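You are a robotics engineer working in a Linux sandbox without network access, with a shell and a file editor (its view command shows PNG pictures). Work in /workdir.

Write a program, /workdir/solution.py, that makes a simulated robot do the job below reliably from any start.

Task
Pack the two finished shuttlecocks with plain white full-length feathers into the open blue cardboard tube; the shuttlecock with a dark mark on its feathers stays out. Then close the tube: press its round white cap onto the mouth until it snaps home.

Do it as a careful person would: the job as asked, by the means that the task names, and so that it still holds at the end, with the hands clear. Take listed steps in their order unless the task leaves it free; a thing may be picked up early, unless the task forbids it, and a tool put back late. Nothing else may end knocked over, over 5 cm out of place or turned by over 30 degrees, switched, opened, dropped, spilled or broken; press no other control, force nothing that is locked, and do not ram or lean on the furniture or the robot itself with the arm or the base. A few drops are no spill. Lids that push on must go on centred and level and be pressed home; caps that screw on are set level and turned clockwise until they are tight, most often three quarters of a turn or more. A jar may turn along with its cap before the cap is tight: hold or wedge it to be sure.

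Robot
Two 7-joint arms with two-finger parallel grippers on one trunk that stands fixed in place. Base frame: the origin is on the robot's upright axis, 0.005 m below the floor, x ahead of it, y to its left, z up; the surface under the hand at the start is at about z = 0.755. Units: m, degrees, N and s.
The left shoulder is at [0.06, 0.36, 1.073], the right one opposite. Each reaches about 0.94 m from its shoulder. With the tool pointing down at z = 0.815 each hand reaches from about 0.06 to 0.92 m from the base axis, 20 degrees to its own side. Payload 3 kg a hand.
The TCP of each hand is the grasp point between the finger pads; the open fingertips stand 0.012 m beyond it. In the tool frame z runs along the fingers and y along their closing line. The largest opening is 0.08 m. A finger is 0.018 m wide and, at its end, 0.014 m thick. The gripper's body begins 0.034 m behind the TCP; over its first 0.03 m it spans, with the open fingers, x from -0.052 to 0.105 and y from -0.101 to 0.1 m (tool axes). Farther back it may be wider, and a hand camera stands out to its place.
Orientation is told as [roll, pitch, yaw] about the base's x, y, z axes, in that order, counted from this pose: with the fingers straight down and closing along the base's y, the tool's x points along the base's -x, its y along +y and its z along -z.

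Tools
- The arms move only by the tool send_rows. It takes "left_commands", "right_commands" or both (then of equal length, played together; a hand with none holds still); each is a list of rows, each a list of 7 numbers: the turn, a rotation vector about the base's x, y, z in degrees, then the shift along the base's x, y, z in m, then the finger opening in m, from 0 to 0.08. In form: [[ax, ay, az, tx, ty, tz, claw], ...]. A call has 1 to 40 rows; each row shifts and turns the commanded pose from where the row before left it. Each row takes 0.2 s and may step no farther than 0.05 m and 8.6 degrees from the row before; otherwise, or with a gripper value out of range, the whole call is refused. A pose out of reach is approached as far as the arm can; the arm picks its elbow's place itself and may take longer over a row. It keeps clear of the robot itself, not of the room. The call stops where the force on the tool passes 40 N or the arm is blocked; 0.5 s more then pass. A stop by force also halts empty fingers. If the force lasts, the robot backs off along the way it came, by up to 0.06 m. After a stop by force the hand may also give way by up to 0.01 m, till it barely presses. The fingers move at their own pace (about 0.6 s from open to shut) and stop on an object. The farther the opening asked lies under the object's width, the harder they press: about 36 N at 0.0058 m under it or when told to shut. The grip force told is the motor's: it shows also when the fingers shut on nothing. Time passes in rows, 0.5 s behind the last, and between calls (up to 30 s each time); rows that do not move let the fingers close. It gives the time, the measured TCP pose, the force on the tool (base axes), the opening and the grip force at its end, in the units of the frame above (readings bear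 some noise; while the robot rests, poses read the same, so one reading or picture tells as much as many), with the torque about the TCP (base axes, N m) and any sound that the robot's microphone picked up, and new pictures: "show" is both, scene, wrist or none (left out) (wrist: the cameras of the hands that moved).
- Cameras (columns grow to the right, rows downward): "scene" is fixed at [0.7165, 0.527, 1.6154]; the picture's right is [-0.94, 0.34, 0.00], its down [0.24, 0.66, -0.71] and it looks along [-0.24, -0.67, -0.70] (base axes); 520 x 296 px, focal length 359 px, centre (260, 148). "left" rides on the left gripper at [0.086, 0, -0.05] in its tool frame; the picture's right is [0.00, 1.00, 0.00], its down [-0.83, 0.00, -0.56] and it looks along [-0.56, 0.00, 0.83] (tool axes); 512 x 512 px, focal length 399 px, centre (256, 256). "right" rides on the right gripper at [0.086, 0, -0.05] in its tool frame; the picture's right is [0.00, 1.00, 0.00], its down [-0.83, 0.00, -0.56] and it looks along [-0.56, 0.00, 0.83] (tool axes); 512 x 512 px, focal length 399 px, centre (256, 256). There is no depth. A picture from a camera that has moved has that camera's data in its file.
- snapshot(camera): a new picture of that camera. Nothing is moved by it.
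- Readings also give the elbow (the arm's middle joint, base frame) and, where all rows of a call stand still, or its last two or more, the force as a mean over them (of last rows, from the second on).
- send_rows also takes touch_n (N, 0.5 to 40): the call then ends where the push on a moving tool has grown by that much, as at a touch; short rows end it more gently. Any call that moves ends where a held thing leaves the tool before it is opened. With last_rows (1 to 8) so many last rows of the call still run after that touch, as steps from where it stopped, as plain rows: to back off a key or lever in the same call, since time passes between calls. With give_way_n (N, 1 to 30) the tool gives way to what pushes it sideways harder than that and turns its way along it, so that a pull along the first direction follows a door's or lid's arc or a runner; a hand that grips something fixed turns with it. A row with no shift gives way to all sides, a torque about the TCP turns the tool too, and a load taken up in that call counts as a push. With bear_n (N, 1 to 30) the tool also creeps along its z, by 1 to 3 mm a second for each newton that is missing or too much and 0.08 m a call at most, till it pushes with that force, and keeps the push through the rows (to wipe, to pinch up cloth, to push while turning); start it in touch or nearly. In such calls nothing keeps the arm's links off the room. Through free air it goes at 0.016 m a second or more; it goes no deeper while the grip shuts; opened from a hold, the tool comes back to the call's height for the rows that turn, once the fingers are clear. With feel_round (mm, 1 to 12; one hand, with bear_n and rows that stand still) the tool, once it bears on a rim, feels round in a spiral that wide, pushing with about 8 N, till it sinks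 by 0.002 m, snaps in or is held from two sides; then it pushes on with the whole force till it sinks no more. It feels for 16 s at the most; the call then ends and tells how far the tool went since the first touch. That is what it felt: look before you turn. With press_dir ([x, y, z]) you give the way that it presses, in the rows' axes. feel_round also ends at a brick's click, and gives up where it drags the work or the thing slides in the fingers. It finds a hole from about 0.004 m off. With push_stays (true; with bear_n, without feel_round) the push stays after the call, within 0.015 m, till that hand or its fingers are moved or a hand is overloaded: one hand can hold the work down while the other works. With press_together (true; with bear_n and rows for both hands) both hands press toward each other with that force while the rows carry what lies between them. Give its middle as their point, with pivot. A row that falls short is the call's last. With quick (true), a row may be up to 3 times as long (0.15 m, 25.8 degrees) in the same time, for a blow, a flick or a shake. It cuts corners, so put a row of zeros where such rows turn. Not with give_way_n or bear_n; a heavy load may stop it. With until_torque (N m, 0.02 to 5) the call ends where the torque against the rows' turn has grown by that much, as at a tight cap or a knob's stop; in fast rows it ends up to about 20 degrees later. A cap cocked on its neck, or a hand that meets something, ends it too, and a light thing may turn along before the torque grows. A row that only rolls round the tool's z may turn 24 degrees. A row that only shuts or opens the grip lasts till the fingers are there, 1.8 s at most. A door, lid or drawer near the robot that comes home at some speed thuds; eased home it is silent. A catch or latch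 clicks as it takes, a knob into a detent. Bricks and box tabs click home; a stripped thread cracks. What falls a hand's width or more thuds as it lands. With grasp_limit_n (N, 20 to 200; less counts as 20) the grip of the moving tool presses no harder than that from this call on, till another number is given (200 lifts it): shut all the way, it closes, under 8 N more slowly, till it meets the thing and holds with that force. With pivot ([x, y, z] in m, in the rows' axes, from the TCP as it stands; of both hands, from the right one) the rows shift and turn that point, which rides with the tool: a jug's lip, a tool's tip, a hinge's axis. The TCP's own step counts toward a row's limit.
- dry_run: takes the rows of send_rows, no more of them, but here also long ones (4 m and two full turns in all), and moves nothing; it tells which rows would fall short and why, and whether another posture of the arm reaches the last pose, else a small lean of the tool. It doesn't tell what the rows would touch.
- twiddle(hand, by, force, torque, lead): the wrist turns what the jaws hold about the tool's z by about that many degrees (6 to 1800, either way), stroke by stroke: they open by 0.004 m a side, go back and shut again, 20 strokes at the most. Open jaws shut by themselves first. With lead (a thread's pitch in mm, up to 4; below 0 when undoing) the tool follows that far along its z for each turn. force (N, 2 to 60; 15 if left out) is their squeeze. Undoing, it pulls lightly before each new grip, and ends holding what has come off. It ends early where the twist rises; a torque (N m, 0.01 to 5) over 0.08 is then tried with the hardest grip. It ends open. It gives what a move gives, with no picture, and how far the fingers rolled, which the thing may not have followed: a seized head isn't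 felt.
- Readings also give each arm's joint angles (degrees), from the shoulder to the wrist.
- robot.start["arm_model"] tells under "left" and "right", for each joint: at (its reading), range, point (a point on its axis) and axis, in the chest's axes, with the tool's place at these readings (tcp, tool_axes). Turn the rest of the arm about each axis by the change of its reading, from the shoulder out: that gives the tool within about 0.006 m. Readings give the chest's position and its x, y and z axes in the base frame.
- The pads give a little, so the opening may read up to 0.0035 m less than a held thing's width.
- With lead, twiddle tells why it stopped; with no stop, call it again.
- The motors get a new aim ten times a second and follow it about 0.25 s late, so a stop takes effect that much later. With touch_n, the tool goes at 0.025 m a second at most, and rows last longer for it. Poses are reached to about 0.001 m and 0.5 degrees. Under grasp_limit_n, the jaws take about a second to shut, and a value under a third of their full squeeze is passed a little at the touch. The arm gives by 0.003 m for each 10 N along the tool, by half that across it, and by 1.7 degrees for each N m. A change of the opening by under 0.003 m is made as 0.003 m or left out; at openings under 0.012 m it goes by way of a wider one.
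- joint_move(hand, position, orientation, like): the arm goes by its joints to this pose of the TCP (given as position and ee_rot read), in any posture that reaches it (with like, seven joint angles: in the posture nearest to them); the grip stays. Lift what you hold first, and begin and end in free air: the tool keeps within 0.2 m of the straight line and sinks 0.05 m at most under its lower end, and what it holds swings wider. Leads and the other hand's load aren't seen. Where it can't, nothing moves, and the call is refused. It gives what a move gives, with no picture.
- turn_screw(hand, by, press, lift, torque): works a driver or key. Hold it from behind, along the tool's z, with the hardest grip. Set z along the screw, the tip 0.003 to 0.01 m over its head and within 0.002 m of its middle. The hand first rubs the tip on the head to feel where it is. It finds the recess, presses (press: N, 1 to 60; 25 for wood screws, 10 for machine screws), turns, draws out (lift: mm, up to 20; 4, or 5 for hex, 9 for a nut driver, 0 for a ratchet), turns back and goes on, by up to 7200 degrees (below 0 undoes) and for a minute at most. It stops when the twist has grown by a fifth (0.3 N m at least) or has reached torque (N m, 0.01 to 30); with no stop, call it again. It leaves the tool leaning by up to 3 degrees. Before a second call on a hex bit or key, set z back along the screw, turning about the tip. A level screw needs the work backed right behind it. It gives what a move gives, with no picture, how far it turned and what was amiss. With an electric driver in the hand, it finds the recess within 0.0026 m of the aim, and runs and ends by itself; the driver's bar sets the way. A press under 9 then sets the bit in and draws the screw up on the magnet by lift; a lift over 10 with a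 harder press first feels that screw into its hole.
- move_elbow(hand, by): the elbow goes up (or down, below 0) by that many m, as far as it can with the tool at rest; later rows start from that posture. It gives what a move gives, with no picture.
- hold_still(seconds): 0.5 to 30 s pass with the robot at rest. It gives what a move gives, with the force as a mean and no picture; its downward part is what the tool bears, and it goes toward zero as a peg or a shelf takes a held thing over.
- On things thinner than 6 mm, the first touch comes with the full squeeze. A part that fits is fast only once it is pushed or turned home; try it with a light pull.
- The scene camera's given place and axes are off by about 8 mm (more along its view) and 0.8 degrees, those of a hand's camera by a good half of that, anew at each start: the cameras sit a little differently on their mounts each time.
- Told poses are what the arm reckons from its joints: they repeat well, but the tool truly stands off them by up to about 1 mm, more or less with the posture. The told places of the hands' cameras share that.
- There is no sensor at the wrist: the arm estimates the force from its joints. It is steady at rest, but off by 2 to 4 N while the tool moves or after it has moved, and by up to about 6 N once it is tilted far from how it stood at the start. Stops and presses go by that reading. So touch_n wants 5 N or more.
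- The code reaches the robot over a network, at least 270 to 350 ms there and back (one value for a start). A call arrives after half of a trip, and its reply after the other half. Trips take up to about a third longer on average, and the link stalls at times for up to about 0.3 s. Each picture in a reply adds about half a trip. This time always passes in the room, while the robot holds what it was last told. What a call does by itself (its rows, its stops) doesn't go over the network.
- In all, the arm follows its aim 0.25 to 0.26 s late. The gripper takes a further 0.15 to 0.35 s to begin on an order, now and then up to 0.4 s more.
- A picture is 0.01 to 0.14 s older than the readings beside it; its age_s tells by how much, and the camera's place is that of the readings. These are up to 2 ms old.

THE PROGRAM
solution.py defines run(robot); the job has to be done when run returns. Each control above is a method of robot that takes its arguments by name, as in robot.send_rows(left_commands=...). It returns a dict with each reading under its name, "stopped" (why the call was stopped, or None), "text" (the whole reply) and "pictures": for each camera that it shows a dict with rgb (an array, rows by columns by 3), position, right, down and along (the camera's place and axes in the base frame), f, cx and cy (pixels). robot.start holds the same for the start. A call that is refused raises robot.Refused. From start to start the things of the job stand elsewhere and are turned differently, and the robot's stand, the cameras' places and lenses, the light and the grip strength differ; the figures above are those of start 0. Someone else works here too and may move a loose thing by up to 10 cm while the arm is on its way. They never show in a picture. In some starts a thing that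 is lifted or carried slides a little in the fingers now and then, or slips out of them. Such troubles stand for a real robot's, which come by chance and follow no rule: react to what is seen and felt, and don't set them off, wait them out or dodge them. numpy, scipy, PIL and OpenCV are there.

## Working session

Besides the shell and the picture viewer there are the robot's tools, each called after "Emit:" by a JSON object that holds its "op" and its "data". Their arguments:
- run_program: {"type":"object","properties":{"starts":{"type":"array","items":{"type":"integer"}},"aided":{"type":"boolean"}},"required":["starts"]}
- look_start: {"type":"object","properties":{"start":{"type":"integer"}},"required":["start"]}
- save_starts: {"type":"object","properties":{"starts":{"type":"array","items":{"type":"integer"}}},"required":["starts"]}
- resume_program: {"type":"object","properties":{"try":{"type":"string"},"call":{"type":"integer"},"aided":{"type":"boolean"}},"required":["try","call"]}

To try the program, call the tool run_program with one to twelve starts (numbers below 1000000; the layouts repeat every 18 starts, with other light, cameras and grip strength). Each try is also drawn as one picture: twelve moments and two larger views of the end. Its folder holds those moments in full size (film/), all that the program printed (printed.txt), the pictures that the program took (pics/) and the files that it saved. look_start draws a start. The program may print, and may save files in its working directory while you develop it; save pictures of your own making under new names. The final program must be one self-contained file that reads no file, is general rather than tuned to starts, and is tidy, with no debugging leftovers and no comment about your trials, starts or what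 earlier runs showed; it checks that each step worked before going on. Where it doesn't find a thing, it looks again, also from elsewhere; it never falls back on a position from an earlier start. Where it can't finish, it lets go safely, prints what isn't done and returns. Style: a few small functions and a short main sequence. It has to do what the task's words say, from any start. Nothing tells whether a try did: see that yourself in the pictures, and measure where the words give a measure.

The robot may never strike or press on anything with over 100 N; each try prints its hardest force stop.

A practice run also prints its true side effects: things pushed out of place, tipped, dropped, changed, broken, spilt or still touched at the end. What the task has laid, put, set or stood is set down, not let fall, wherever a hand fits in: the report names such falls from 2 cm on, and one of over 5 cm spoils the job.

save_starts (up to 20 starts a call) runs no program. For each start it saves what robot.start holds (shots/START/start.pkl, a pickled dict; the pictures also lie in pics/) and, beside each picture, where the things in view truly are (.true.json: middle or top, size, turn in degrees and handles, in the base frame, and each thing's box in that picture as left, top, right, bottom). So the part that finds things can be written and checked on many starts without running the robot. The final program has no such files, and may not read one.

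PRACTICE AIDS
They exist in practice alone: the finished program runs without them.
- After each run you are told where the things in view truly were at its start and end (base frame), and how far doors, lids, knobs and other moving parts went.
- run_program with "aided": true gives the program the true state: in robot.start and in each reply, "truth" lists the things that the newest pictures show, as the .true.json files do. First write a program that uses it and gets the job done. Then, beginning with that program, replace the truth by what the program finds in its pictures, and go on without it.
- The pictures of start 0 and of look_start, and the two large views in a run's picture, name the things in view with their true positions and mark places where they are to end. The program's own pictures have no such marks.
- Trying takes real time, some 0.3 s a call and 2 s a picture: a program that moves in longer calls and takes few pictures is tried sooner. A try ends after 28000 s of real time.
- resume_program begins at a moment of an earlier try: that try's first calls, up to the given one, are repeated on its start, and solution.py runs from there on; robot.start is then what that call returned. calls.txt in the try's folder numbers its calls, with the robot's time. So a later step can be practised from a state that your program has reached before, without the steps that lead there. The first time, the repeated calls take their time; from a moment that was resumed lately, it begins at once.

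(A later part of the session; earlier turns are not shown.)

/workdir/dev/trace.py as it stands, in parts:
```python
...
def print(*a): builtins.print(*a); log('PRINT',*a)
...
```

```bash
cd /workdir; cat src/*.py > solution.py; wc -l solution.py; awk 'length>120' solution.py; python3 -c "import solution; print('ok')"; cat solution.py | sed -n 1,420p
```

```text
1164 solution.py
ok
"""Pack the plain shuttlecocks into the blue tube, then press the cap on until it snaps."""
from collections import namedtuple
from contextlib import suppress
from itertools import product

import cv2
import numpy as np
from scipy.ndimage import gaussian_filter, gaussian_filter1d, map_coordinates, maximum_filter
from scipy.optimize import least_squares
from scipy.spatial.transform import Rotation
from scipy.stats import siegelslopes

SHUTTLECOCKS = 2
MOST_SETBACKS = 10
ROUGH_BENCH_HEIGHT = 0.755

# Sizes of the things (m).
TUBE_RADIUS, TUBE_HEIGHT, COLLAR_HEIGHT = 0.0365, 0.23, 0.018
CAP_RADIUS, CAP_HEIGHT = 0.0397, 0.014
SKIRT_RADIUS, CORK_RADIUS, SHUTTLE_HEIGHT = 0.0325, 0.0135, 0.085
FEATHERS_MIDDLE, CORK_MIDDLE = 0.018, 0.067  # under the feathers' tips
GRIP_DEPTH, GRIP_WIDTH = 0.012, 0.061  # deep enough for the pads to bear on the skirt's side, not on its rim
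TRAY_HEIGHT = 0.04
LYING_TILT = 74.5  # degrees between a fallen shuttlecock's axis and the vertical
LYING_HEIGHT = 0.0265  # of the middle of its feathers

# Shapes as stacks of circles: (depth under the top, radius).
TUBE_SHAPE = [(0, TUBE_RADIUS), (TUBE_HEIGHT, TUBE_RADIUS)]
COLLAR_SHAPE = [(0, TUBE_RADIUS), (COLLAR_HEIGHT, TUBE_RADIUS)]
BAND_SHAPE = [(COLLAR_HEIGHT, 0.03665), (0.0295, 0.03665)]
CAP_SHAPE = [(0, CAP_RADIUS - 0.001), (0.001, CAP_RADIUS), (CAP_HEIGHT, CAP_RADIUS)]
CAP_FACE = [(0, CAP_RADIUS), (0, 0)]
CAP_HOLLOW = [(0, 0.037)]
CAP_MIDDLE = [(0, 0.7 * CAP_RADIUS), (0, 0)]
CAP_RIM = [(0, CAP_RADIUS - 0.0015), (0, CAP_RADIUS - 0.0065)]
FEATHERS = [(0.002, SKIRT_RADIUS), (0.032, 0.0215)]
CORK = [(0.06, 0), (0.06, CORK_RADIUS), (0.073, CORK_RADIUS), (0.083, 0.007)]
CORK_BAND = [(0.0635, CORK_RADIUS), (0.0675, CORK_RADIUS)]

# The hand in its tool frame (m).
OPEN = 0.08
FINGER_GAP = 0.0035  # kept under fingertips that slide over the bench
FINGERTIPS = np.array([[0.008, -0.031, 0.012], [0.008, 0.031, 0.012]])
PAD_MARKS = np.array([[-0.0056, -0.04, 0.0122], [-0.0056, 0.04, 0.0122],  # inner corners
                      [0.0075, -0.044, 0.0109], [0.0075, 0.044, 0.0109]])  # edges of the tips
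HAND_BALLS = np.array(  # x, y, z, radius: fingers, palm, camera, flange
    [(0, side * y, z, r) for side in (-1, 1) for y, z, r in ((0.046, 0.001, 0.011), (0.055, -0.025, 0.014))]
    + [(0, y, z, 0.03) for y in np.linspace(-0.078, 0.078, 7) for z in (-0.058, -0.095)]
    + [(-0.035, 0, -0.063, 0.025), (0.095, 0, -0.069, 0.021), (0.055, 0, -0.085, 0.015)]
    + [(-0.05, y, -0.133, 0.025) for y in (-0.05, 0.05)] + [(0, 0, z, 0.05) for z in (-0.14, -0.19, -0.25)])

# The arm (m): from the TCP to the wrist, its two links, and how near and far the wrist works from the shoulder.
WRIST_BACK, WRIST_ASIDE, UPPER_ARM, FOREARM = 0.207, 0.088, 0.327, 0.393
FOLDED, STRETCHED = 0.3, 0.712

# Where the left hand looks over the bench from, and where it waits: x, y, z, pitch, yaw. The right one mirrors them.
VANTAGES = [(0.5, 0.13, 1.22, 12, 0), (0.6, 0.33, 1.16, 5, -25), (0.47, 0.03, 1.13, 25, 0), (0.74, 0.3, 1.12, 0, -80),
            (0.68, 0.05, 1.12, 0, -20)]
WAITING = (0.42, 0.49, 1.2, -10, -50)

# Places on the bench between the arms where a fallen thing can be laid anew: x, y.
WORK_SPOTS = [(x, y) for x in (0.55, 0.63) for y in (-0.1, -0.04, 0.02, 0.08, 0.14, 0.2)]

UP = np.array([0.0, 0.0, 1.0])

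Pose = namedtuple("Pose", "point pitch yaw")
# Kinds: tube, cap, and a standing or lying shuttlecock. A fallen cap may lie upturned, or askew on the tube.
Thing = namedtuple("Thing", "kind top axis score upturned askew", defaults=[UP, 0.0, False, False])


class Setback(Exception):
    """A step did not go as planned."""


# ---------------------------------------------------------------- geometry

def tool_axes(pitch, yaw, roll=0.0):
    """The tool's x, y and z as columns."""
    return Rotation.from_euler("xyz", [roll, pitch, yaw], degrees=True).as_matrix() * [-1, 1, -1]


def heading(yaw):
    return np.array([np.cos(np.radians(yaw)), np.sin(np.radians(yaw)), 0.0])


def bearing(vector):
    return np.degrees(np.arctan2(vector[1], vector[0]))


def unit(vectors):
    return vectors / np.linalg.norm(vectors, axis=-1, keepdims=True)


def apart(first, second):
    """Distance between two points as seen from above."""
    return np.linalg.norm((first - second)[..., :2], axis=-1)


def at_height(pose, height):
    return pose._replace(point=np.append(pose.point[:2], height))


def backed(pose, by):
    """A pose drawn back along the fingers."""
    return pose._replace(point=pose.point - by * tool_axes(pose.pitch, pose.yaw)[:, 2])


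def spokes(count, axis=UP):
    """Unit vectors spread evenly round an axis."""
    first = unit(np.cross(axis, np.eye(3)[np.argmin(np.abs(axis))]))
    angles = np.linspace(0, 2 * np.pi, count, endpoint=False)[:, None]
    return np.cos(angles) * first + np.sin(angles) * np.cross(axis, first)


# ---------------------------------------------------------------- cameras

def blobs(mask, least=30):
    """Pixels (column, row) of each connected patch, the largest first."""
    _, labels, stats, _ = cv2.connectedComponentsWithStats(mask.astype(np.uint8))
    order = 1 + np.argsort(-stats[1:, cv2.CC_STAT_AREA])
    return [np.argwhere(labels == k)[:, ::-1] for k in order[:6] if stats[k, cv2.CC_STAT_AREA] >= least]


def opened(mask, size):
    return cv2.morphologyEx(mask.astype(np.uint8), cv2.MORPH_OPEN, np.ones((size, size))) > 0


def grown(mask, by):
    return cv2.distanceTransform((~mask).astype(np.uint8), cv2.DIST_L2, 5) <= by


def hull_mask(pixels, shape):
    return cv2.fillConvexPoly(np.zeros(shape, np.uint8), cv2.convexHull(pixels.reshape(-1, 2).astype(np.int32)), 1) > 0


def ramp(values, zero, one):
    return np.clip((values - zero) / (one - zero), 0, 1)


def sample(image, pixels):
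    """The image's values at fractional pixels; 0 outside it."""
    return map_coordinates(image, [pixels[..., 1] - 0.5, pixels[..., 0] - 0.5], output=float, order=1)


class View:
    """One picture of a hand camera, with its colours judged against the cream bench.

    `mount` corrects the told camera by a shift in its own axes and a roll. `fingertips` are two points
    that bound the picture's lower corners, where the fingers show.
    """

    def __init__(self, picture, mount, bench_colour, fingertips):
        told = np.column_stack([picture["right"], picture["down"], picture["along"]])
        self.eye = picture["position"] + told @ mount[:3]
        self.axes = told @ Rotation.from_rotvec([0, 0, mount[3]]).as_matrix()
        self.focal, self.centre = picture["f"], np.array([picture["cx"], picture["cy"]], float)
        self.rgb = np.asarray(picture["rgb"], np.float32)
        (left, top), (right, _) = np.maximum(self.project(fingertips), 0).astype(int)
        self.free = np.ones(self.rgb.shape[:2], bool)
        self.free[top:, :left] = self.free[top:, right:] = False

        colour = (cv2.GaussianBlur(self.rgb, (0, 0), 1.2) + 4) / (bench_colour + 4)
        red, green, blue = np.moveaxis(np.log(colour), 2, 0)
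        cool, pink = blue - (red + green) / 2, red - green
        self.light = colour.mean(axis=2)
        self.blue = blue - red > 0.6
        self.red = pink > 0.55
        self.brown = (red - blue > 0.35) & (green - blue > 0.25 * (red - blue))
        self.tube = opened(grown(self.blue, 8), 37)
        self.bluish = ramp(cool, 0.16, 0.28) * ~self.tube
        self.wall = (cool > 0.095) & (cool < 0.25) & (pink < -0.04) & self.free
        self.bench = (np.abs(cool) < 0.04) & (np.abs(cool + pink) < 0.025) & self.free
        self.white = (ramp(cool + 0.9 * pink, 0.012, 0.028) * ramp(cool, 0.015, 0.03) * ramp(cool - pink, 0.17, 0.14)
                      * ramp(pink, 0.03, 0.015) * (self.light > 0.4) * self.free * ~self.tube)

    def project(self, points):
        local = (points - self.eye) @ self.axes
        return self.centre + self.focal * local[..., :2] / np.maximum(local[..., 2:], 1e-3)

    def scale(self, point):
        """Pixels per metre at a point."""
        return self.focal / max((point - self.eye) @ self.axes[:, 2], 0.03)

    def on_level(self, pixels, height):
        """Where the rays through pixels come down to a height."""
        rays = np.insert(pixels - self.centre, 2, self.focal, axis=-1) @ self.axes.T
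        return self.eye + rays * (height - self.eye[2]) / np.minimum(rays[..., 2:], -1)

    def within(self, pixels, margin=2):
        return np.all((pixels > margin) & (pixels < 2 * self.centre - margin), axis=-1)


def main_colour(picture):
    """The colour that fills most of the middle of a picture."""
    logs = np.log(cv2.blur(np.asarray(picture["rgb"], np.float32), (5, 5))[150:330, 130:380].reshape(-1, 3) + 4)
    light = logs.mean(axis=1, keepdims=True)
    return np.exp(np.median(logs - light, axis=0) + np.median(light)) - 4


def falling_edge(profile):
    """Fractional index of the steepest fall in a profile."""
    fall = -np.diff(gaussian_filter1d(profile, 0.7))
    weight = np.maximum(fall - 0.4 * fall.max(), 1e-9) * (np.abs(np.arange(len(fall)) - fall.argmax()) <= 2)
    return 1 + weight @ np.arange(len(fall)) / weight.sum()


def pad_marks(half):
    """Innermost column and top row of the black finger pad in the right half of a picture, and their contrast."""
    def box(left, top, width, height):  # its mean light, for each place where the pad's corner may be
        return cv2.blur(half, (width, height), anchor=(0, 0))[330 + top:450 + top, 100 + left:210 + left]

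    pad = 1 + np.max([box(18, 1, 20, 3), box(2, 22, 3, 16), box(15, 5, 30, 20), box(15, 35, 30, 20)], axis=0)
    above, beside = np.maximum([box(18, -4, 20, 3), box(-4, 22, 3, 16)] / pad - 1, 0)
    _, contrast, _, corner = cv2.minMaxLoc(np.sqrt(above * beside))
    left, top = np.add(corner, (100, 330))
    column = min(falling_edge(half[top + k:top + k + 7, left - 6:left + 7].mean(0)) for k in range(20, 34, 3))
    row = falling_edge(half[top - 6:top + 7, left + 18:left + 38].mean(1))
    return left - 6 + column, top - 6 + row, contrast


def consensus(marks):
    """Of all sightings of a pad, the one nearest to the others; each counts by its contrast."""
    places, contrasts = marks[:, :2], marks[:, 2]
    return places[np.argmin(np.abs(places[:, None] - places).sum(axis=2) @ contrasts)]


class Calibration:
    """A hand camera's error on its mount, from where the open pads should show and do show in its pictures."""

    def __init__(self):
        self.expected, self.sightings = [], []
        self.mount = np.zeros(4)

    def add(self, picture, tcp, axes):
        told = np.column_stack([picture["right"], picture["down"], picture["along"]])
        self.expected.append((tcp + PAD_MARKS @ axes.T - picture["position"]) @ told)
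        left, right = np.hsplit(np.asarray(picture["rgb"], float).max(axis=2), 2)
        self.sightings.append([pad_marks(left[:, ::-1]), pad_marks(right)])

        left, right = map(consensus, np.swapaxes(self.sightings, 0, 1))
        seen = np.array([-left[0], right[0], left[1] - picture["cy"], right[1] - picture["cy"]]) / picture["f"]
        marks = np.median(self.expected, axis=0)

        def misfit(mount):
            local = (marks - mount[:3]) @ Rotation.from_rotvec([0, 0, mount[3]]).as_matrix()
            return local[range(4), [0, 0, 1, 1]] / local[:, 2] - seen

        mount = least_squares(misfit, np.zeros(4)).x
        if abs(mount[3]) < 0.03 and np.linalg.norm(mount[:3]) < 0.03:
            self.mount = mount


# ---------------------------------------------------------------- outlines of round things

def best(things):
    return max(things, key=lambda thing: thing.score)


def circles(thing, shape, count):
    return np.array([thing.top - depth * thing.axis + radius * spokes(count, thing.axis) for depth, radius in shape])


def covered(view, thing, shape):
    """Mask of the pixels that a thing covers."""
    return hull_mask(view.project(circles(thing, shape, 36)), view.light.shape)


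def outline(view, thing, shape):
    """Points spread along a thing's silhouette, and its outward normals in the picture."""
    points = circles(thing, shape, 120).reshape(-1, 3)
    order = cv2.convexHull(view.project(points).astype(np.float32), returnPoints=False)[:, 0]
    hull = points[np.append(order, order[0])]
    run = np.append(0, np.cumsum(np.linalg.norm(np.diff(hull, axis=0), axis=1)))
    points = np.column_stack([np.interp(np.arange(160) / 160 * run[-1], run, values) for values in hull.T])
    tangents = view.project(np.roll(points, -1, 0)) - view.project(np.roll(points, 1, 0))
    return points, unit(tangents[:, ::-1] * [1, -1])


def find_edges(view, thing, shape, colour, reach):
    """The sharpest changes of colour near a silhouette; with a colour mask, only where that colour ends."""
    points, normals = outline(view, thing, shape)
    reach = max(2.0, reach * view.scale(thing.top))
    steps = np.arange(-reach - 4, reach + 4.1, 0.25)
    lines = view.project(points)[:, None] + normals[:, None] * steps[:, None]
    slopes = np.array([gaussian_filter(sample(view.rgb[..., k], lines), (1, 3), order=(0, 1)) for k in range(3)])
    change = (np.linalg.norm(slopes, axis=0) / 2 + np.abs(slopes[2] - slopes[0])) * (np.abs(steps) <= reach)
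    if colour is not None:
        leaving = -15 * gaussian_filter1d(sample(colour, lines), 6, order=1)
        change *= (np.abs(steps - steps[leaving.argmax(axis=1), None]) <= 3) & (leaving.max(axis=1)[:, None] > 0.6)
    edges = lines[np.arange(len(lines)), change.argmax(axis=1)]
    return points, normals, edges, (change.max(axis=1) > 0.5) & view.within(edges, 5)


def fit_outline(view, thing, parts, reaches, hidden=None):
    """Refine a thing's place and lean; its score is the share of its first part's outline that is borne out."""
    upright, stiffness = thing.axis, 200 if thing.kind == "tube" else 20
    for reach in reaches:
        found = [find_edges(view, thing, shape, colour, reach) for shape, colour in parts]
        points, normals, edges, clear = map(np.concatenate, zip(*found))
        if hidden is not None:
            clear &= sample(hidden, edges) + sample(hidden, view.project(points)) == 0
        if clear.sum() < 30:
            return thing._replace(score=0.0)
        slack = max(0.5, 0.1 * reach * view.scale(thing.top))

        def misfit(change):
            turn = np.append(change[3:], 0)
            moved = view.project(points + change[:3] + np.cross(turn, points - thing.top))
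            lean = thing.axis + np.cross(turn, thing.axis) - upright
            off_edge = np.sum((moved - edges) * normals, axis=1)
            return np.concatenate([np.arcsinh(off_edge / slack) * clear, stiffness * lean])

        fit = least_squares(misfit, np.zeros(5), x_scale=[0.001] * 3 + [0.02] * 2, max_nfev=25)
        axis = unit(thing.axis + np.cross(np.append(fit.x[3:], 0), thing.axis))
        score = np.mean(clear[:160] & (np.abs(fit.fun[:160]) < 1.3))
        thing = thing._replace(top=thing.top + fit.x[:3], axis=axis, score=score)
    return thing


def fit_cap(view, cap, reach=0.0):
    """The best fit of the cap's outline, tried from several places along the line of sight over the ground."""
    ahead = heading(bearing(cap.top - view.eye))
    guesses = [cap._replace(top=cap.top + shift * ahead + rise * UP)
               for shift in np.arange(-reach, reach + 0.001, 0.004) for rise in (-0.0015, 0.0015)]
    parts = [(CAP_HOLLOW, None), (CAP_SHAPE, None)]
    return best(fit_outline(view, guess, model, (0.003, 0.002, 0.001, 0.0005))
                for guess in guesses for model in ([parts, parts[1:]] if cap.upturned else [parts[1:]]))


def fit_leaning_cap(view, cap):
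    """The same for a cap that may lean any way; level unless a lean fits clearly better."""
    level = fit_cap(view, cap, 0.004)
    if level.score > 0.9:
        return level
    leaning = best(fit_cap(view, cap._replace(axis=axis), 0.004) for axis in unit(UP + 0.3 * spokes(6)))
    return leaning if leaning.score > level.score + 0.1 else level


def fit_tube(view, mouth, hidden=None, capped=False):
    """The best fit of the tube's collar and the blue band under it, tried at `mouth` and at every brown patch."""
    collar, band = (COLLAR_SHAPE, view.brown), (BAND_SHAPE, view.blue)
    parts = [band, collar] if capped else [collar, band]
    middles = [np.array(cv2.minEnclosingCircle(patch.astype(np.float32))[0]) for patch in blobs(view.brown, 1500)]
    guesses = [mouth] + [view.on_level(middle, mouth[2] - 0.009) + 0.009 * UP for middle in middles]
    fits = [fit_outline(view, Thing("tube", guess), parts, (0.012, 0.004, 0.0015, 0.0007), hidden)
            for guess in guesses]
    return best(fit._replace(score=fit.score * (abs(fit.top[2] - mouth[2]) < 0.05)) for fit in fits)


def tube_foot(view, bench):
    """Roughly where the tube stands, from the lowest of its blue; None if it does not show."""
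    patches = blobs(opened(view.blue, 7), 500)
    if not patches:
        return None
    spots = view.on_level(patches[0], bench + 0.025)
    nearest = spots[apart(spots, view.eye).argmin()]
    return nearest + TUBE_RADIUS * heading(bearing(nearest - view.eye)) - 0.025 * UP


def tube_has_moved(view, tube):
    blue = opened(view.blue, 15)
    stray = blue & ~grown(covered(view, tube, TUBE_SHAPE), 0.012 * view.scale(tube.top))
    return stray.sum() > max(300, 0.1 * blue.sum())


# ---------------------------------------------------------------- finding the cap and the shuttlecocks

AROUND, GAPS, WHITE, BAND = 1, 2, 3, 4


def quads(view, thing, shape):
    """The facets of a shape as quadrilaterals in the picture."""
    rings = view.project(circles(thing, shape, 24))
    turned = np.roll(rings, 1, axis=1)
    return np.stack([rings[:-1], turned[:-1], turned[1:], rings[1:]], axis=2).reshape(-1, 4, 2)


def draw(view, thing):
    """How a thing would look: the corner of its patch in the picture, and that patch painted with its parts."""
    layers = [(WHITE, quads(view, thing, CAP_FACE))]
    if thing.kind != "cap":
        facing = spokes(24, thing.axis) @ unit(view.eye - thing.top) > 0.1
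        layers = [(GAPS, quads(view, thing, CORK)), (WHITE, quads(view, thing, CORK[:2])),
                  (BAND, quads(view, thing, CORK_BAND)[facing]), (WHITE, quads(view, thing, FEATHERS))]
    pixels = np.concatenate([facets.reshape(-1, 2) for _, facets in layers]).clip(-200, 800).astype(np.float32)
    margin = int(0.007 * view.scale(thing.top)) + 2
    corner = np.floor(pixels.min(axis=0)).astype(int) - margin
    paint = np.zeros((np.ceil(pixels.max(axis=0)).astype(int) + margin - corner)[::-1], np.uint8)
    for part, facets in [(GAPS, [cv2.convexHull(pixels)[:, 0]])] + layers:
        for facet in facets:
            cv2.fillConvexPoly(paint, np.round((facet - corner - 0.5) * 16).astype(np.int32), part, shift=4)
    paint[grown(paint > 0, margin) & (paint == 0)] = AROUND
    return corner, paint


def cut(image, corner, shape):
    """A patch of an image, filled with 0 beyond its borders."""
    return cv2.warpAffine(image.astype(np.float32), np.column_stack([np.eye(2), -corner]), tuple(shape[::-1]))


def match(view, thing, reach):
    """Slide a thing over the bench to where the picture looks most like it."""
    corner, paint = draw(view, thing)
    span = int(reach * view.scale(thing.top)) + 1

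    def share(image, part):
        weights = (paint == part) / max(np.sum(paint == part), 0.005 * paint.size)
        window = cut(image, corner - span, np.add(paint.shape, 2 * span))
        return cv2.matchTemplate(window, weights.astype(np.float32), cv2.TM_CCORR)

    plain = view.free - view.white
    scores = share(view.white, WHITE) + share(plain, AROUND) - 0.5 * share(view.free, AROUND) - 0.5
    scores += 0.3 * share(view.bluish, BAND) - 0.3 * (thing.kind != "cap") * (share(view.white, GAPS) - 0.4)
    _, score, _, shift = cv2.minMaxLoc(scores)
    waist = thing.top - 0.055 * thing.axis * (thing.kind != "cap")
    slide = view.on_level(view.project(waist) + shift - span, waist[2]) - waist
    return thing._replace(top=thing.top + slide, score=score)


def is_wanted(view, thing):
```

```bash
cd /workdir; sed -n 421,800p solution.py
```

```text
    """Is a match the smooth round cap, or a finished shuttlecock with no dark mark on its feathers?"""
    pixels = quads(view, thing, np.linspace(*(CAP_MIDDLE if thing.kind == "cap" else FEATHERS), 6)).mean(axis=1)
    if thing.score < 0.55 or sample(view.free & ~view.blue, pixels).mean() < 0.85:
        return False
    blurred = cv2.GaussianBlur(view.light, (0, 0), 0.0015 * view.scale(thing.top) + 1)
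    roughness = np.median(sample(np.abs(view.light / blurred - 1), pixels)) / (0.005 + 2e-6 * view.scale(thing.top))
    if thing.kind == "cap":
        return thing.score + 0.5 * fit_cap(view, thing).score - 0.15 * roughness > 0.85
    light = sample(view.light, pixels)
    marked = np.mean((light < 0.5 * np.median(light)) & (sample(view.free & ~view.blue, pixels) == 1)) > 0.035
    corner, paint = draw(view, thing)
    band = cut(view.bluish, corner, paint.shape)[paint == BAND]
    band_hidden = band.size < (max(100, 0.008 * paint.size) if thing.kind == "standing" else 0.004 * paint.size)
    return roughness > 1 and not marked and (band.sum() > 0.2 * band.size or band_hidden and thing.score > 0.65)


def is_upturned(view, cap):
    """A cap that lies hollow side up is darker just inside its rim."""
    fit = fit_cap(view, Thing("cap", cap.top))
    rim, inside = sample(view.rgb.mean(axis=2), view.project(circles(fit, CAP_RIM, 36)))
    return np.mean(inside < 0.88 * rim) > 0.4


def white_middle(thing):
    return thing.top - (thing.kind != "cap") * FEATHERS_MIDDLE * thing.axis


def footing(thing):
    """The x and y at which a thing's weight rests."""
    return (thing.top - CORK_MIDDLE * thing.axis)[:2]


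def lying(middle, yaw):
    """A shuttlecock on its side, given by the middle of its feathers and the way they point."""
    axis = -tool_axes(LYING_TILT, yaw)[:, 2]
    return Thing("lying", middle + FEATHERS_MIDDLE * axis, axis)


def guesses_at(view, pixel, bench):
    """The cap, a standing and a lying shuttlecock that would each show as a white patch round a pixel."""
    feathers = view.on_level(pixel, bench + SHUTTLE_HEIGHT - FEATHERS_MIDDLE)
    return [Thing("cap", view.on_level(pixel, bench + CAP_HEIGHT)),
            Thing("standing", feathers + FEATHERS_MIDDLE * UP),
            lying(view.on_level(pixel, bench + LYING_HEIGHT), 0)]


def refine(view, thing):
    for reach, turns in ((0.035, range(0, 360, 20)), (0.012, range(-15, 16, 5)), (0.004, (-2, 0, 2))):
        turned = [lying(white_middle(thing), bearing(thing.axis) + turn) for turn in turns]
        thing = best(match(view, guess, reach) for guess in (turned if thing.kind == "lying" else [thing]))
    return thing._replace(upturned=thing.kind == "cap" and thing.score > 0.5 and is_upturned(view, thing))


def bench_grid(height, step):
    return np.stack(np.meshgrid(np.arange(0.25, 1.0, step), np.arange(-0.7, 0.7, step), [height]), axis=-1)[:, :, 0]


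def find_things(view, bench, expected=()):
    """The cap and the plain shuttlecocks in a view, sought where expected and at white patches of their size."""
    pixels = view.project(bench_grid(bench + 0.04, 0.004))
    white = sample(view.white, pixels)
    spots = gaussian_filter(white, 4) - gaussian_filter(white, 14)
    seeds = pixels[(spots == maximum_filter(spots, 17)) & (spots > 0.2)]
    top = hull_mask(np.vstack(blobs(opened(view.bench, 7), 2000) or [[0, 0]]), view.light.shape)
    found = [refine(view, guess) for seed in seeds for guess in guesses_at(view, seed, bench)]
    found = [thing for thing in found if sample(top, view.project(np.array([[*footing(thing), bench]]))).all()]
    kept = []
    for thing in sorted(found + [refine(view, thing) for thing in expected], key=lambda thing: -thing.score):
        others = [view.on_level(view.project(white_middle(other)), white_middle(thing)[2]) for other in kept]
        if all(apart(white_middle(thing), other) > 0.04 for other in others) and is_wanted(view, thing):
            kept.append(thing)
    return kept


def lies_alike(thing, other):
    return (np.linalg.norm(thing.top - other.top) < 0.012 and np.linalg.norm(thing.axis - other.axis) < 0.08
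            and thing.upturned == other.upturned)


def distinct(things):
    """One of each group of findings that show the same thing, the best first."""
    kept = []
    for thing in sorted(things, key=lambda thing: -thing.score):
        if all(np.linalg.norm(thing.top - other.top) > 0.05 for other in kept):
            kept.append(thing)
    return kept


def find_fixtures(views, bench):
    """The red tray and the wall behind the bench as upright columns: x, y, top, radius."""
    grid = bench_grid(bench, 0.01).reshape(-1, 3)
    tray = edge = np.zeros(len(grid), bool)
    for view in views:
        tray = tray | (sample(opened(view.red, 3), view.project(grid + TRAY_HEIGHT / 2 * UP)) > 0.9)
        wall_behind = sample(view.wall, view.project(grid + [0.02, 0, 0]))
        edge = edge | (sample(view.bench, view.project(grid)) * wall_behind > 0.9)
    columns = [(x, y, bench + TRAY_HEIGHT, 0.005) for x, y, _ in grid[tray]]
    if edge.sum() > 20:
        slope, offset = siegelslopes(grid[edge, 0], grid[edge, 1])
        columns.append((*([offset + 0.03, 0] + 50 * unit(np.array([1, -slope]))), 3.0, 50.0))
    return columns


# ---------------------------------------------------------------- the arms

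class Arm:
    """One arm with its gripper and camera."""

    def __init__(self, robot, side):
        self.robot, self.side, self.reply = robot, side, robot.start
        self.shoulder = np.add(robot.start["chest position"], robot.start["arm_model"][side]["point"][0])
        self.claw, self.widest = OPEN, self.width
        self.gripped_at = None
        self.heard_snap = False
        self.bench_colour = None
        self.calibration = Calibration()
        self.calibration.add(robot.start["pictures"][side], self.tcp, self.axes)

    @property
    def tcp(self):
        return np.array(self.reply[self.side + "_position"])

    @property
    def pose(self):
        return Pose(self.tcp, *self.reply[self.side + "_ee_rot"][1:])

    @property
    def axes(self):
        roll, pitch, yaw = self.reply[self.side + "_ee_rot"]
        return tool_axes(pitch, yaw, roll)

    @property
    def width(self):
        return self.reply[self.side + "_width"]

    @property
    def holding(self):
        return self.width > self.claw + 0.005

    @property
    def wide_open(self):
        return self.claw == OPEN and self.width > self.widest - 0.00005

    def on_own_side(self, x, y, z, pitch, yaw):
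        side = np.sign(self.shoulder[1])
        return Pose(np.array([x, side * y, z]), pitch, side * yaw)

    def look(self):
        """A new view. The first one has to be aimed at the bench, which gives the camera's colour cast."""
        picture = self.robot.snapshot(camera=self.side)["pictures"][self.side]
        if self.wide_open:
            self.calibration.add(picture, self.tcp, self.axes)
        if self.bench_colour is None:
            self.bench_colour = main_colour(picture)
        return View(picture, self.calibration.mount, self.bench_colour, self.tcp + FINGERTIPS @ self.axes.T)

    def rows(self, poses, step, swing=7.5):
        """Rows that lead through the poses in straight lines."""
        rows, last, axes = [], self.pose, self.axes
        for pose in poses:
            angles, shift = np.subtract(pose[1:], last[1:]), pose.point - last.point
            count = int(max(np.linalg.norm(angles) / swing, np.linalg.norm(shift) / step)) + 1
            for part in np.arange(1, count + 1) / count:
                goal = tool_axes(*(last[1:] + part * angles))
                turn, axes = Rotation.from_matrix(goal @ axes.T).as_rotvec(degrees=True), goal
                rows.append([*turn.tolist(), *(shift / count).tolist(), self.claw])
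            last = pose
        return rows

    def send(self, rows, **options):
        """Play rows; tells why they stopped early, or None."""
        for first in range(0, len(rows), 40):
            self.reply = self.robot.send_rows(**{self.side + "_commands": rows[first:first + 40]}, **options)
            self.heard_snap |= any("snap" in line for line in self.reply["text"].splitlines() if "heard" in line)
            if self.reply["stopped"]:
                return self.reply["stopped"]
        return None

    def stay(self, count, **options):
        return self.send([[0, 0, 0, 0, 0, 0, self.claw]] * count, **options)

    def shift(self, by, step=0.04, **options):
        """Shift the hand without turning it; tells why it stopped early, or None."""
        count = int(np.linalg.norm(by) / step) + 1
        return self.send([[0, 0, 0, *(by / count).tolist(), self.claw]] * count, **options)

    def nudge(self, by):
        """A tiny shift, made by a detour since the joints stick and jump over short ways."""
        detour = np.array([0.003, 0.003, 0.004])
        self.send([[0, 0, 0, *shift.tolist(), self.claw] for shift in (by + detour, 0 * by, -detour / 2, -detour / 2)])

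    def move(self, *poses, step=0.04):
        """Go through the poses; anything that keeps the hand from the last one is a setback."""
        stopped = self.send(self.rows(poses, step))
        if stopped or np.linalg.norm(self.tcp - poses[-1].point) > 0.005:
            raise Setback(stopped or f"the {self.side} hand fell short")

    def raised(self, pose, height):
        """A pose lifted to at least a height, and drawn in as far as the arm's reach demands."""
        pose = at_height(pose, max(pose.point[2], height))
        inward = heading(bearing(self.shoulder - pose.point))
        return pose._replace(point=pose.point + 1.1 * max(self.stretch(pose) - STRETCHED, 0) * inward)

    def travel(self, pose, height):
        """Go to a pose by way of a safe height."""
        self.move(*[self.raised(end, height) for end in (self.pose, pose) if end.point[2] < height - 0.002], pose)

    def raise_elbow(self):
        """Undo the elbow's outward drift, which would in time bring the shoulder to its stop."""
        if self.reply[self.side + "_elbow"][2] < self.shoulder[2] + 0.85 * UPPER_ARM:
            self.reply = self.robot.move_elbow(hand=self.side, by=0.1)

    def can_follow(self, *poses):
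        report = self.robot.dry_run(**{self.side + "_commands": self.rows(poses, 0.3, 30)})
        return f"{self.side} hand would fall short" not in report

    def set_claw(self, opening):
        self.claw = opening
        self.stay(6, grasp_limit_n=20)

    def open_wide(self):
        """The cap needs the widest opening, which the fingers may stop short of: stroke them until they reach it."""
        self.set_claw(OPEN)
        for _ in range(12):
            if self.wide_open:
                break
            self.set_claw(0.013)
            self.set_claw(OPEN)

    def grip(self, width):
        """Close gently on a thing of about this width."""
        self.set_claw(width - 0.02)
        self.gripped_at = self.pose
        if abs(self.width - width) > 0.007:
            self.set_claw(OPEN)
            raise Setback("the fingers did not close on the middle of the thing")

    def wrist(self, pose):
        along = tool_axes(pose.pitch, pose.yaw)[:, 2]
        flange = pose.point - WRIST_BACK * along
        inward = self.shoulder - flange
        return flange + WRIST_ASIDE * unit(inward - along * (inward @ along))

    def stretch(self, pose):
        return np.linalg.norm(self.wrist(pose) - self.shoulder)

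    def balls(self, pose):
        """Middles and radii of balls that cover the hand and the forearm, with the elbow up."""
        wrist = self.wrist(pose)
        span, inward = np.linalg.norm(self.shoulder - wrist), unit(self.shoulder - wrist)
        bend = np.arccos(np.clip((FOREARM ** 2 + span ** 2 - UPPER_ARM ** 2) / (2 * FOREARM * span), -1, 1))
        forearm = np.cos(bend) * inward + np.sin(bend) * unit(UP - inward * inward[2])
        hand = pose.point + HAND_BALLS[:, :3] @ tool_axes(pose.pitch, pose.yaw).T
        return np.vstack([hand, wrist + np.outer([0, 0.07, 0.14], forearm)]), np.append(HAND_BALLS[:, 3], [0.08] * 3)


# ---------------------------------------------------------------- what is where

class Cell:
    """Both arms, what they have seen on the bench, and how far the job has come."""

    def __init__(self, robot):
        self.arms = [Arm(robot, "left"), Arm(robot, "right")]  # the one at work comes first
        self.tube = None
        self.mouth_clear = False
        self.things, self.fixtures, self.doubted = [], [], []
        self.packed = self.slipped_at_mouth = 0

    @property
    def bench(self):
        return self.tube.top[2] - TUBE_HEIGHT if self.tube else ROUGH_BENCH_HEIGHT

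    @property
    def safe_height(self):
        """Where a hand with a shuttlecock in it passes over the tube."""
        return self.bench + TUBE_HEIGHT + 0.1

    def seen(self, *kinds):
        """Things of these kinds, in that order; those that failed a closer look come last."""
        return sorted((thing for kind in kinds for thing in self.things if thing.kind == kind), key=self.doubts)

    def is_on_tube(self, thing):
        return thing.top[2] > self.tube.top[2] - CAP_HEIGHT

    def doubts(self, thing):
        return sum(apart(thing.top, place) < 0.02 for place in self.doubted)

    def withdraw(self, arm):
        pose = arm.on_own_side(*WAITING)
        if apart(arm.tcp, pose.point) > 0.01:
            arm.travel(pose, self.safe_height)
            arm.raise_elbow()

    def use(self, arm):
        """Clear the way for one arm."""
        self.arms.sort(key=lambda other: other is not arm)
        self.withdraw(self.arms[1])

    def obstacles(self, target):
        """All that stands on the bench but the target, as upright columns: x, y, top, radius."""
        return np.array([(*thing.top[:2], max(thing.top[2], self.bench + 0.065 * (thing.kind == "lying")), TUBE_RADIUS)
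                         for thing in [self.tube] + self.things if thing and thing is not target] + self.fixtures)

    def free_spots(self, target, height):
        columns = self.obstacles(target)
        spots = [np.append(spot, self.bench + height) for spot in WORK_SPOTS]
        return [spot for spot in spots if min(apart(spot, columns[:, :3]) - columns[:, 3]) > 0.07]

    def strain(self, arm, pose, lift, target=None):
        """How awkward it is to take a pose and rise from it to a height; infinite if that cannot be done safely."""
        stretches = [arm.stretch(pose), arm.stretch(at_height(pose, lift))]
        if max(stretches) > STRETCHED or min(stretches) < FOLDED:
            return np.inf
        columns = np.array([(0, 0, self.bench, 10.0), *self.obstacles(target)])
        middles, radii = arm.balls(pose)
        beside = np.maximum(apart(middles[:, None], columns[:, :3]) - columns[:, 3], 0)
        gaps = np.hypot(beside, np.maximum(middles[:, 2:] - columns[:, 2], 0)) - radii[:, None]
        gaps[:4, apart(pose.point, columns[:, :3]) < columns[:, 3]] = 1  # the fingers may near what is under them
        if gaps.min() < 0.003:
            return np.inf
        twist = (pose.yaw - bearing(pose.point - arm.shoulder)) / 90
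        return (abs(pose.pitch) / 40 + (pose.yaw / 90) ** 2 / 2 + twist ** 2 * (0.5 + abs(pose.pitch) / 10)
                + ramp(max(stretches), 0.69, 0.72) + ramp(min(stretches), 0.38, 0.3)
                + 2 * ramp(gaps.min(), 0.03, 0) ** 2)

    def stance(self, arm, point, pitch, lift, target=None):
        """The pose at a point with the turn of the hand that strains least."""
        poses = [Pose(point, pitch, bearing(point - arm.shoulder) + twist) for twist in range(-90, 91, 10)]
        return min(poses, key=lambda pose: self.strain(arm, pose, lift, target))


def see_tube(view, mouth):
    """The tube near a place, the cap if it lies on it, and whether the mouth is clear."""
    cap = match(view, match(view, Thing("cap", mouth + 0.008 * UP), 0.04), 0.01)
    cap = fit_leaning_cap(view, cap) if cap.score > 0.4 else None
    if cap and cap.score > 0.6:
        tube = fit_tube(view, np.append(cap.top[:2], mouth[2]), grown(covered(view, cap, CAP_SHAPE), 5), capped=True)
        if tube.score > 0.15 and apart(cap.top, tube.top) < TUBE_RADIUS and -0.003 < cap.top[2] - tube.top[2] < 0.02:
            return tube, cap._replace(askew=not is_seated(cap, tube, slack=0.0015)), False
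    tube = fit_tube(view, mouth)
    if tube.score < 0.4:
        return None, None, False
    return tube, None, view.white[covered(view, tube, COLLAR_SHAPE)].mean() < 0.15


def inspect_tube(cell, views):
    """Look closely at the tube where the views show it, from several sides if need be; tells whether it was found."""
    foot = tube_foot(max(views, key=lambda view: view.blue.sum()), cell.bench)
    if foot is None:
        return False
    mouth = foot + TUBE_HEIGHT * UP
    for aside in (0, 60, -60):
        poses = [(arm, backed(Pose(mouth, pitch, bearing(mouth - arm.shoulder) + aside), 0.11))
                 for arm in cell.arms for pitch in (-15, -30)]
        arm, pose = min(poses, key=lambda option: max(abs(option[0].stretch(option[1]) - 0.52), 0.17))
        if aside and arm.stretch(pose) > STRETCHED:
            continue
        cell.use(arm)
        arm.travel(pose, pose.point[2])
        tube, cap, cell.mouth_clear = see_tube(arm.look(), mouth)
        if tube:
            cell.tube, cell.things = tube._replace(axis=UP), [cap._replace(score=2.0)] if cap else []
            return True
    return False


def survey(cell):
    """Look over the bench, from more places if need be, until all that the job still needs has been found."""
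    views, searched, tube_found = [], 0, False
    for vantage in VANTAGES:
        for arm in list(cell.arms):
            pose = arm.on_own_side(*vantage)
            if cell.strain(arm, pose, pose.point[2]) < np.inf:
                cell.use(arm)
                arm.travel(pose, cell.safe_height)
                views.append(arm.look())
        tube_found = tube_found or inspect_tube(cell, views[-2:])
        cell.fixtures = find_fixtures(views, cell.bench)
        if tube_found:
            found = [thing for view in views[searched:] for thing in find_things(view, cell.bench)]
```

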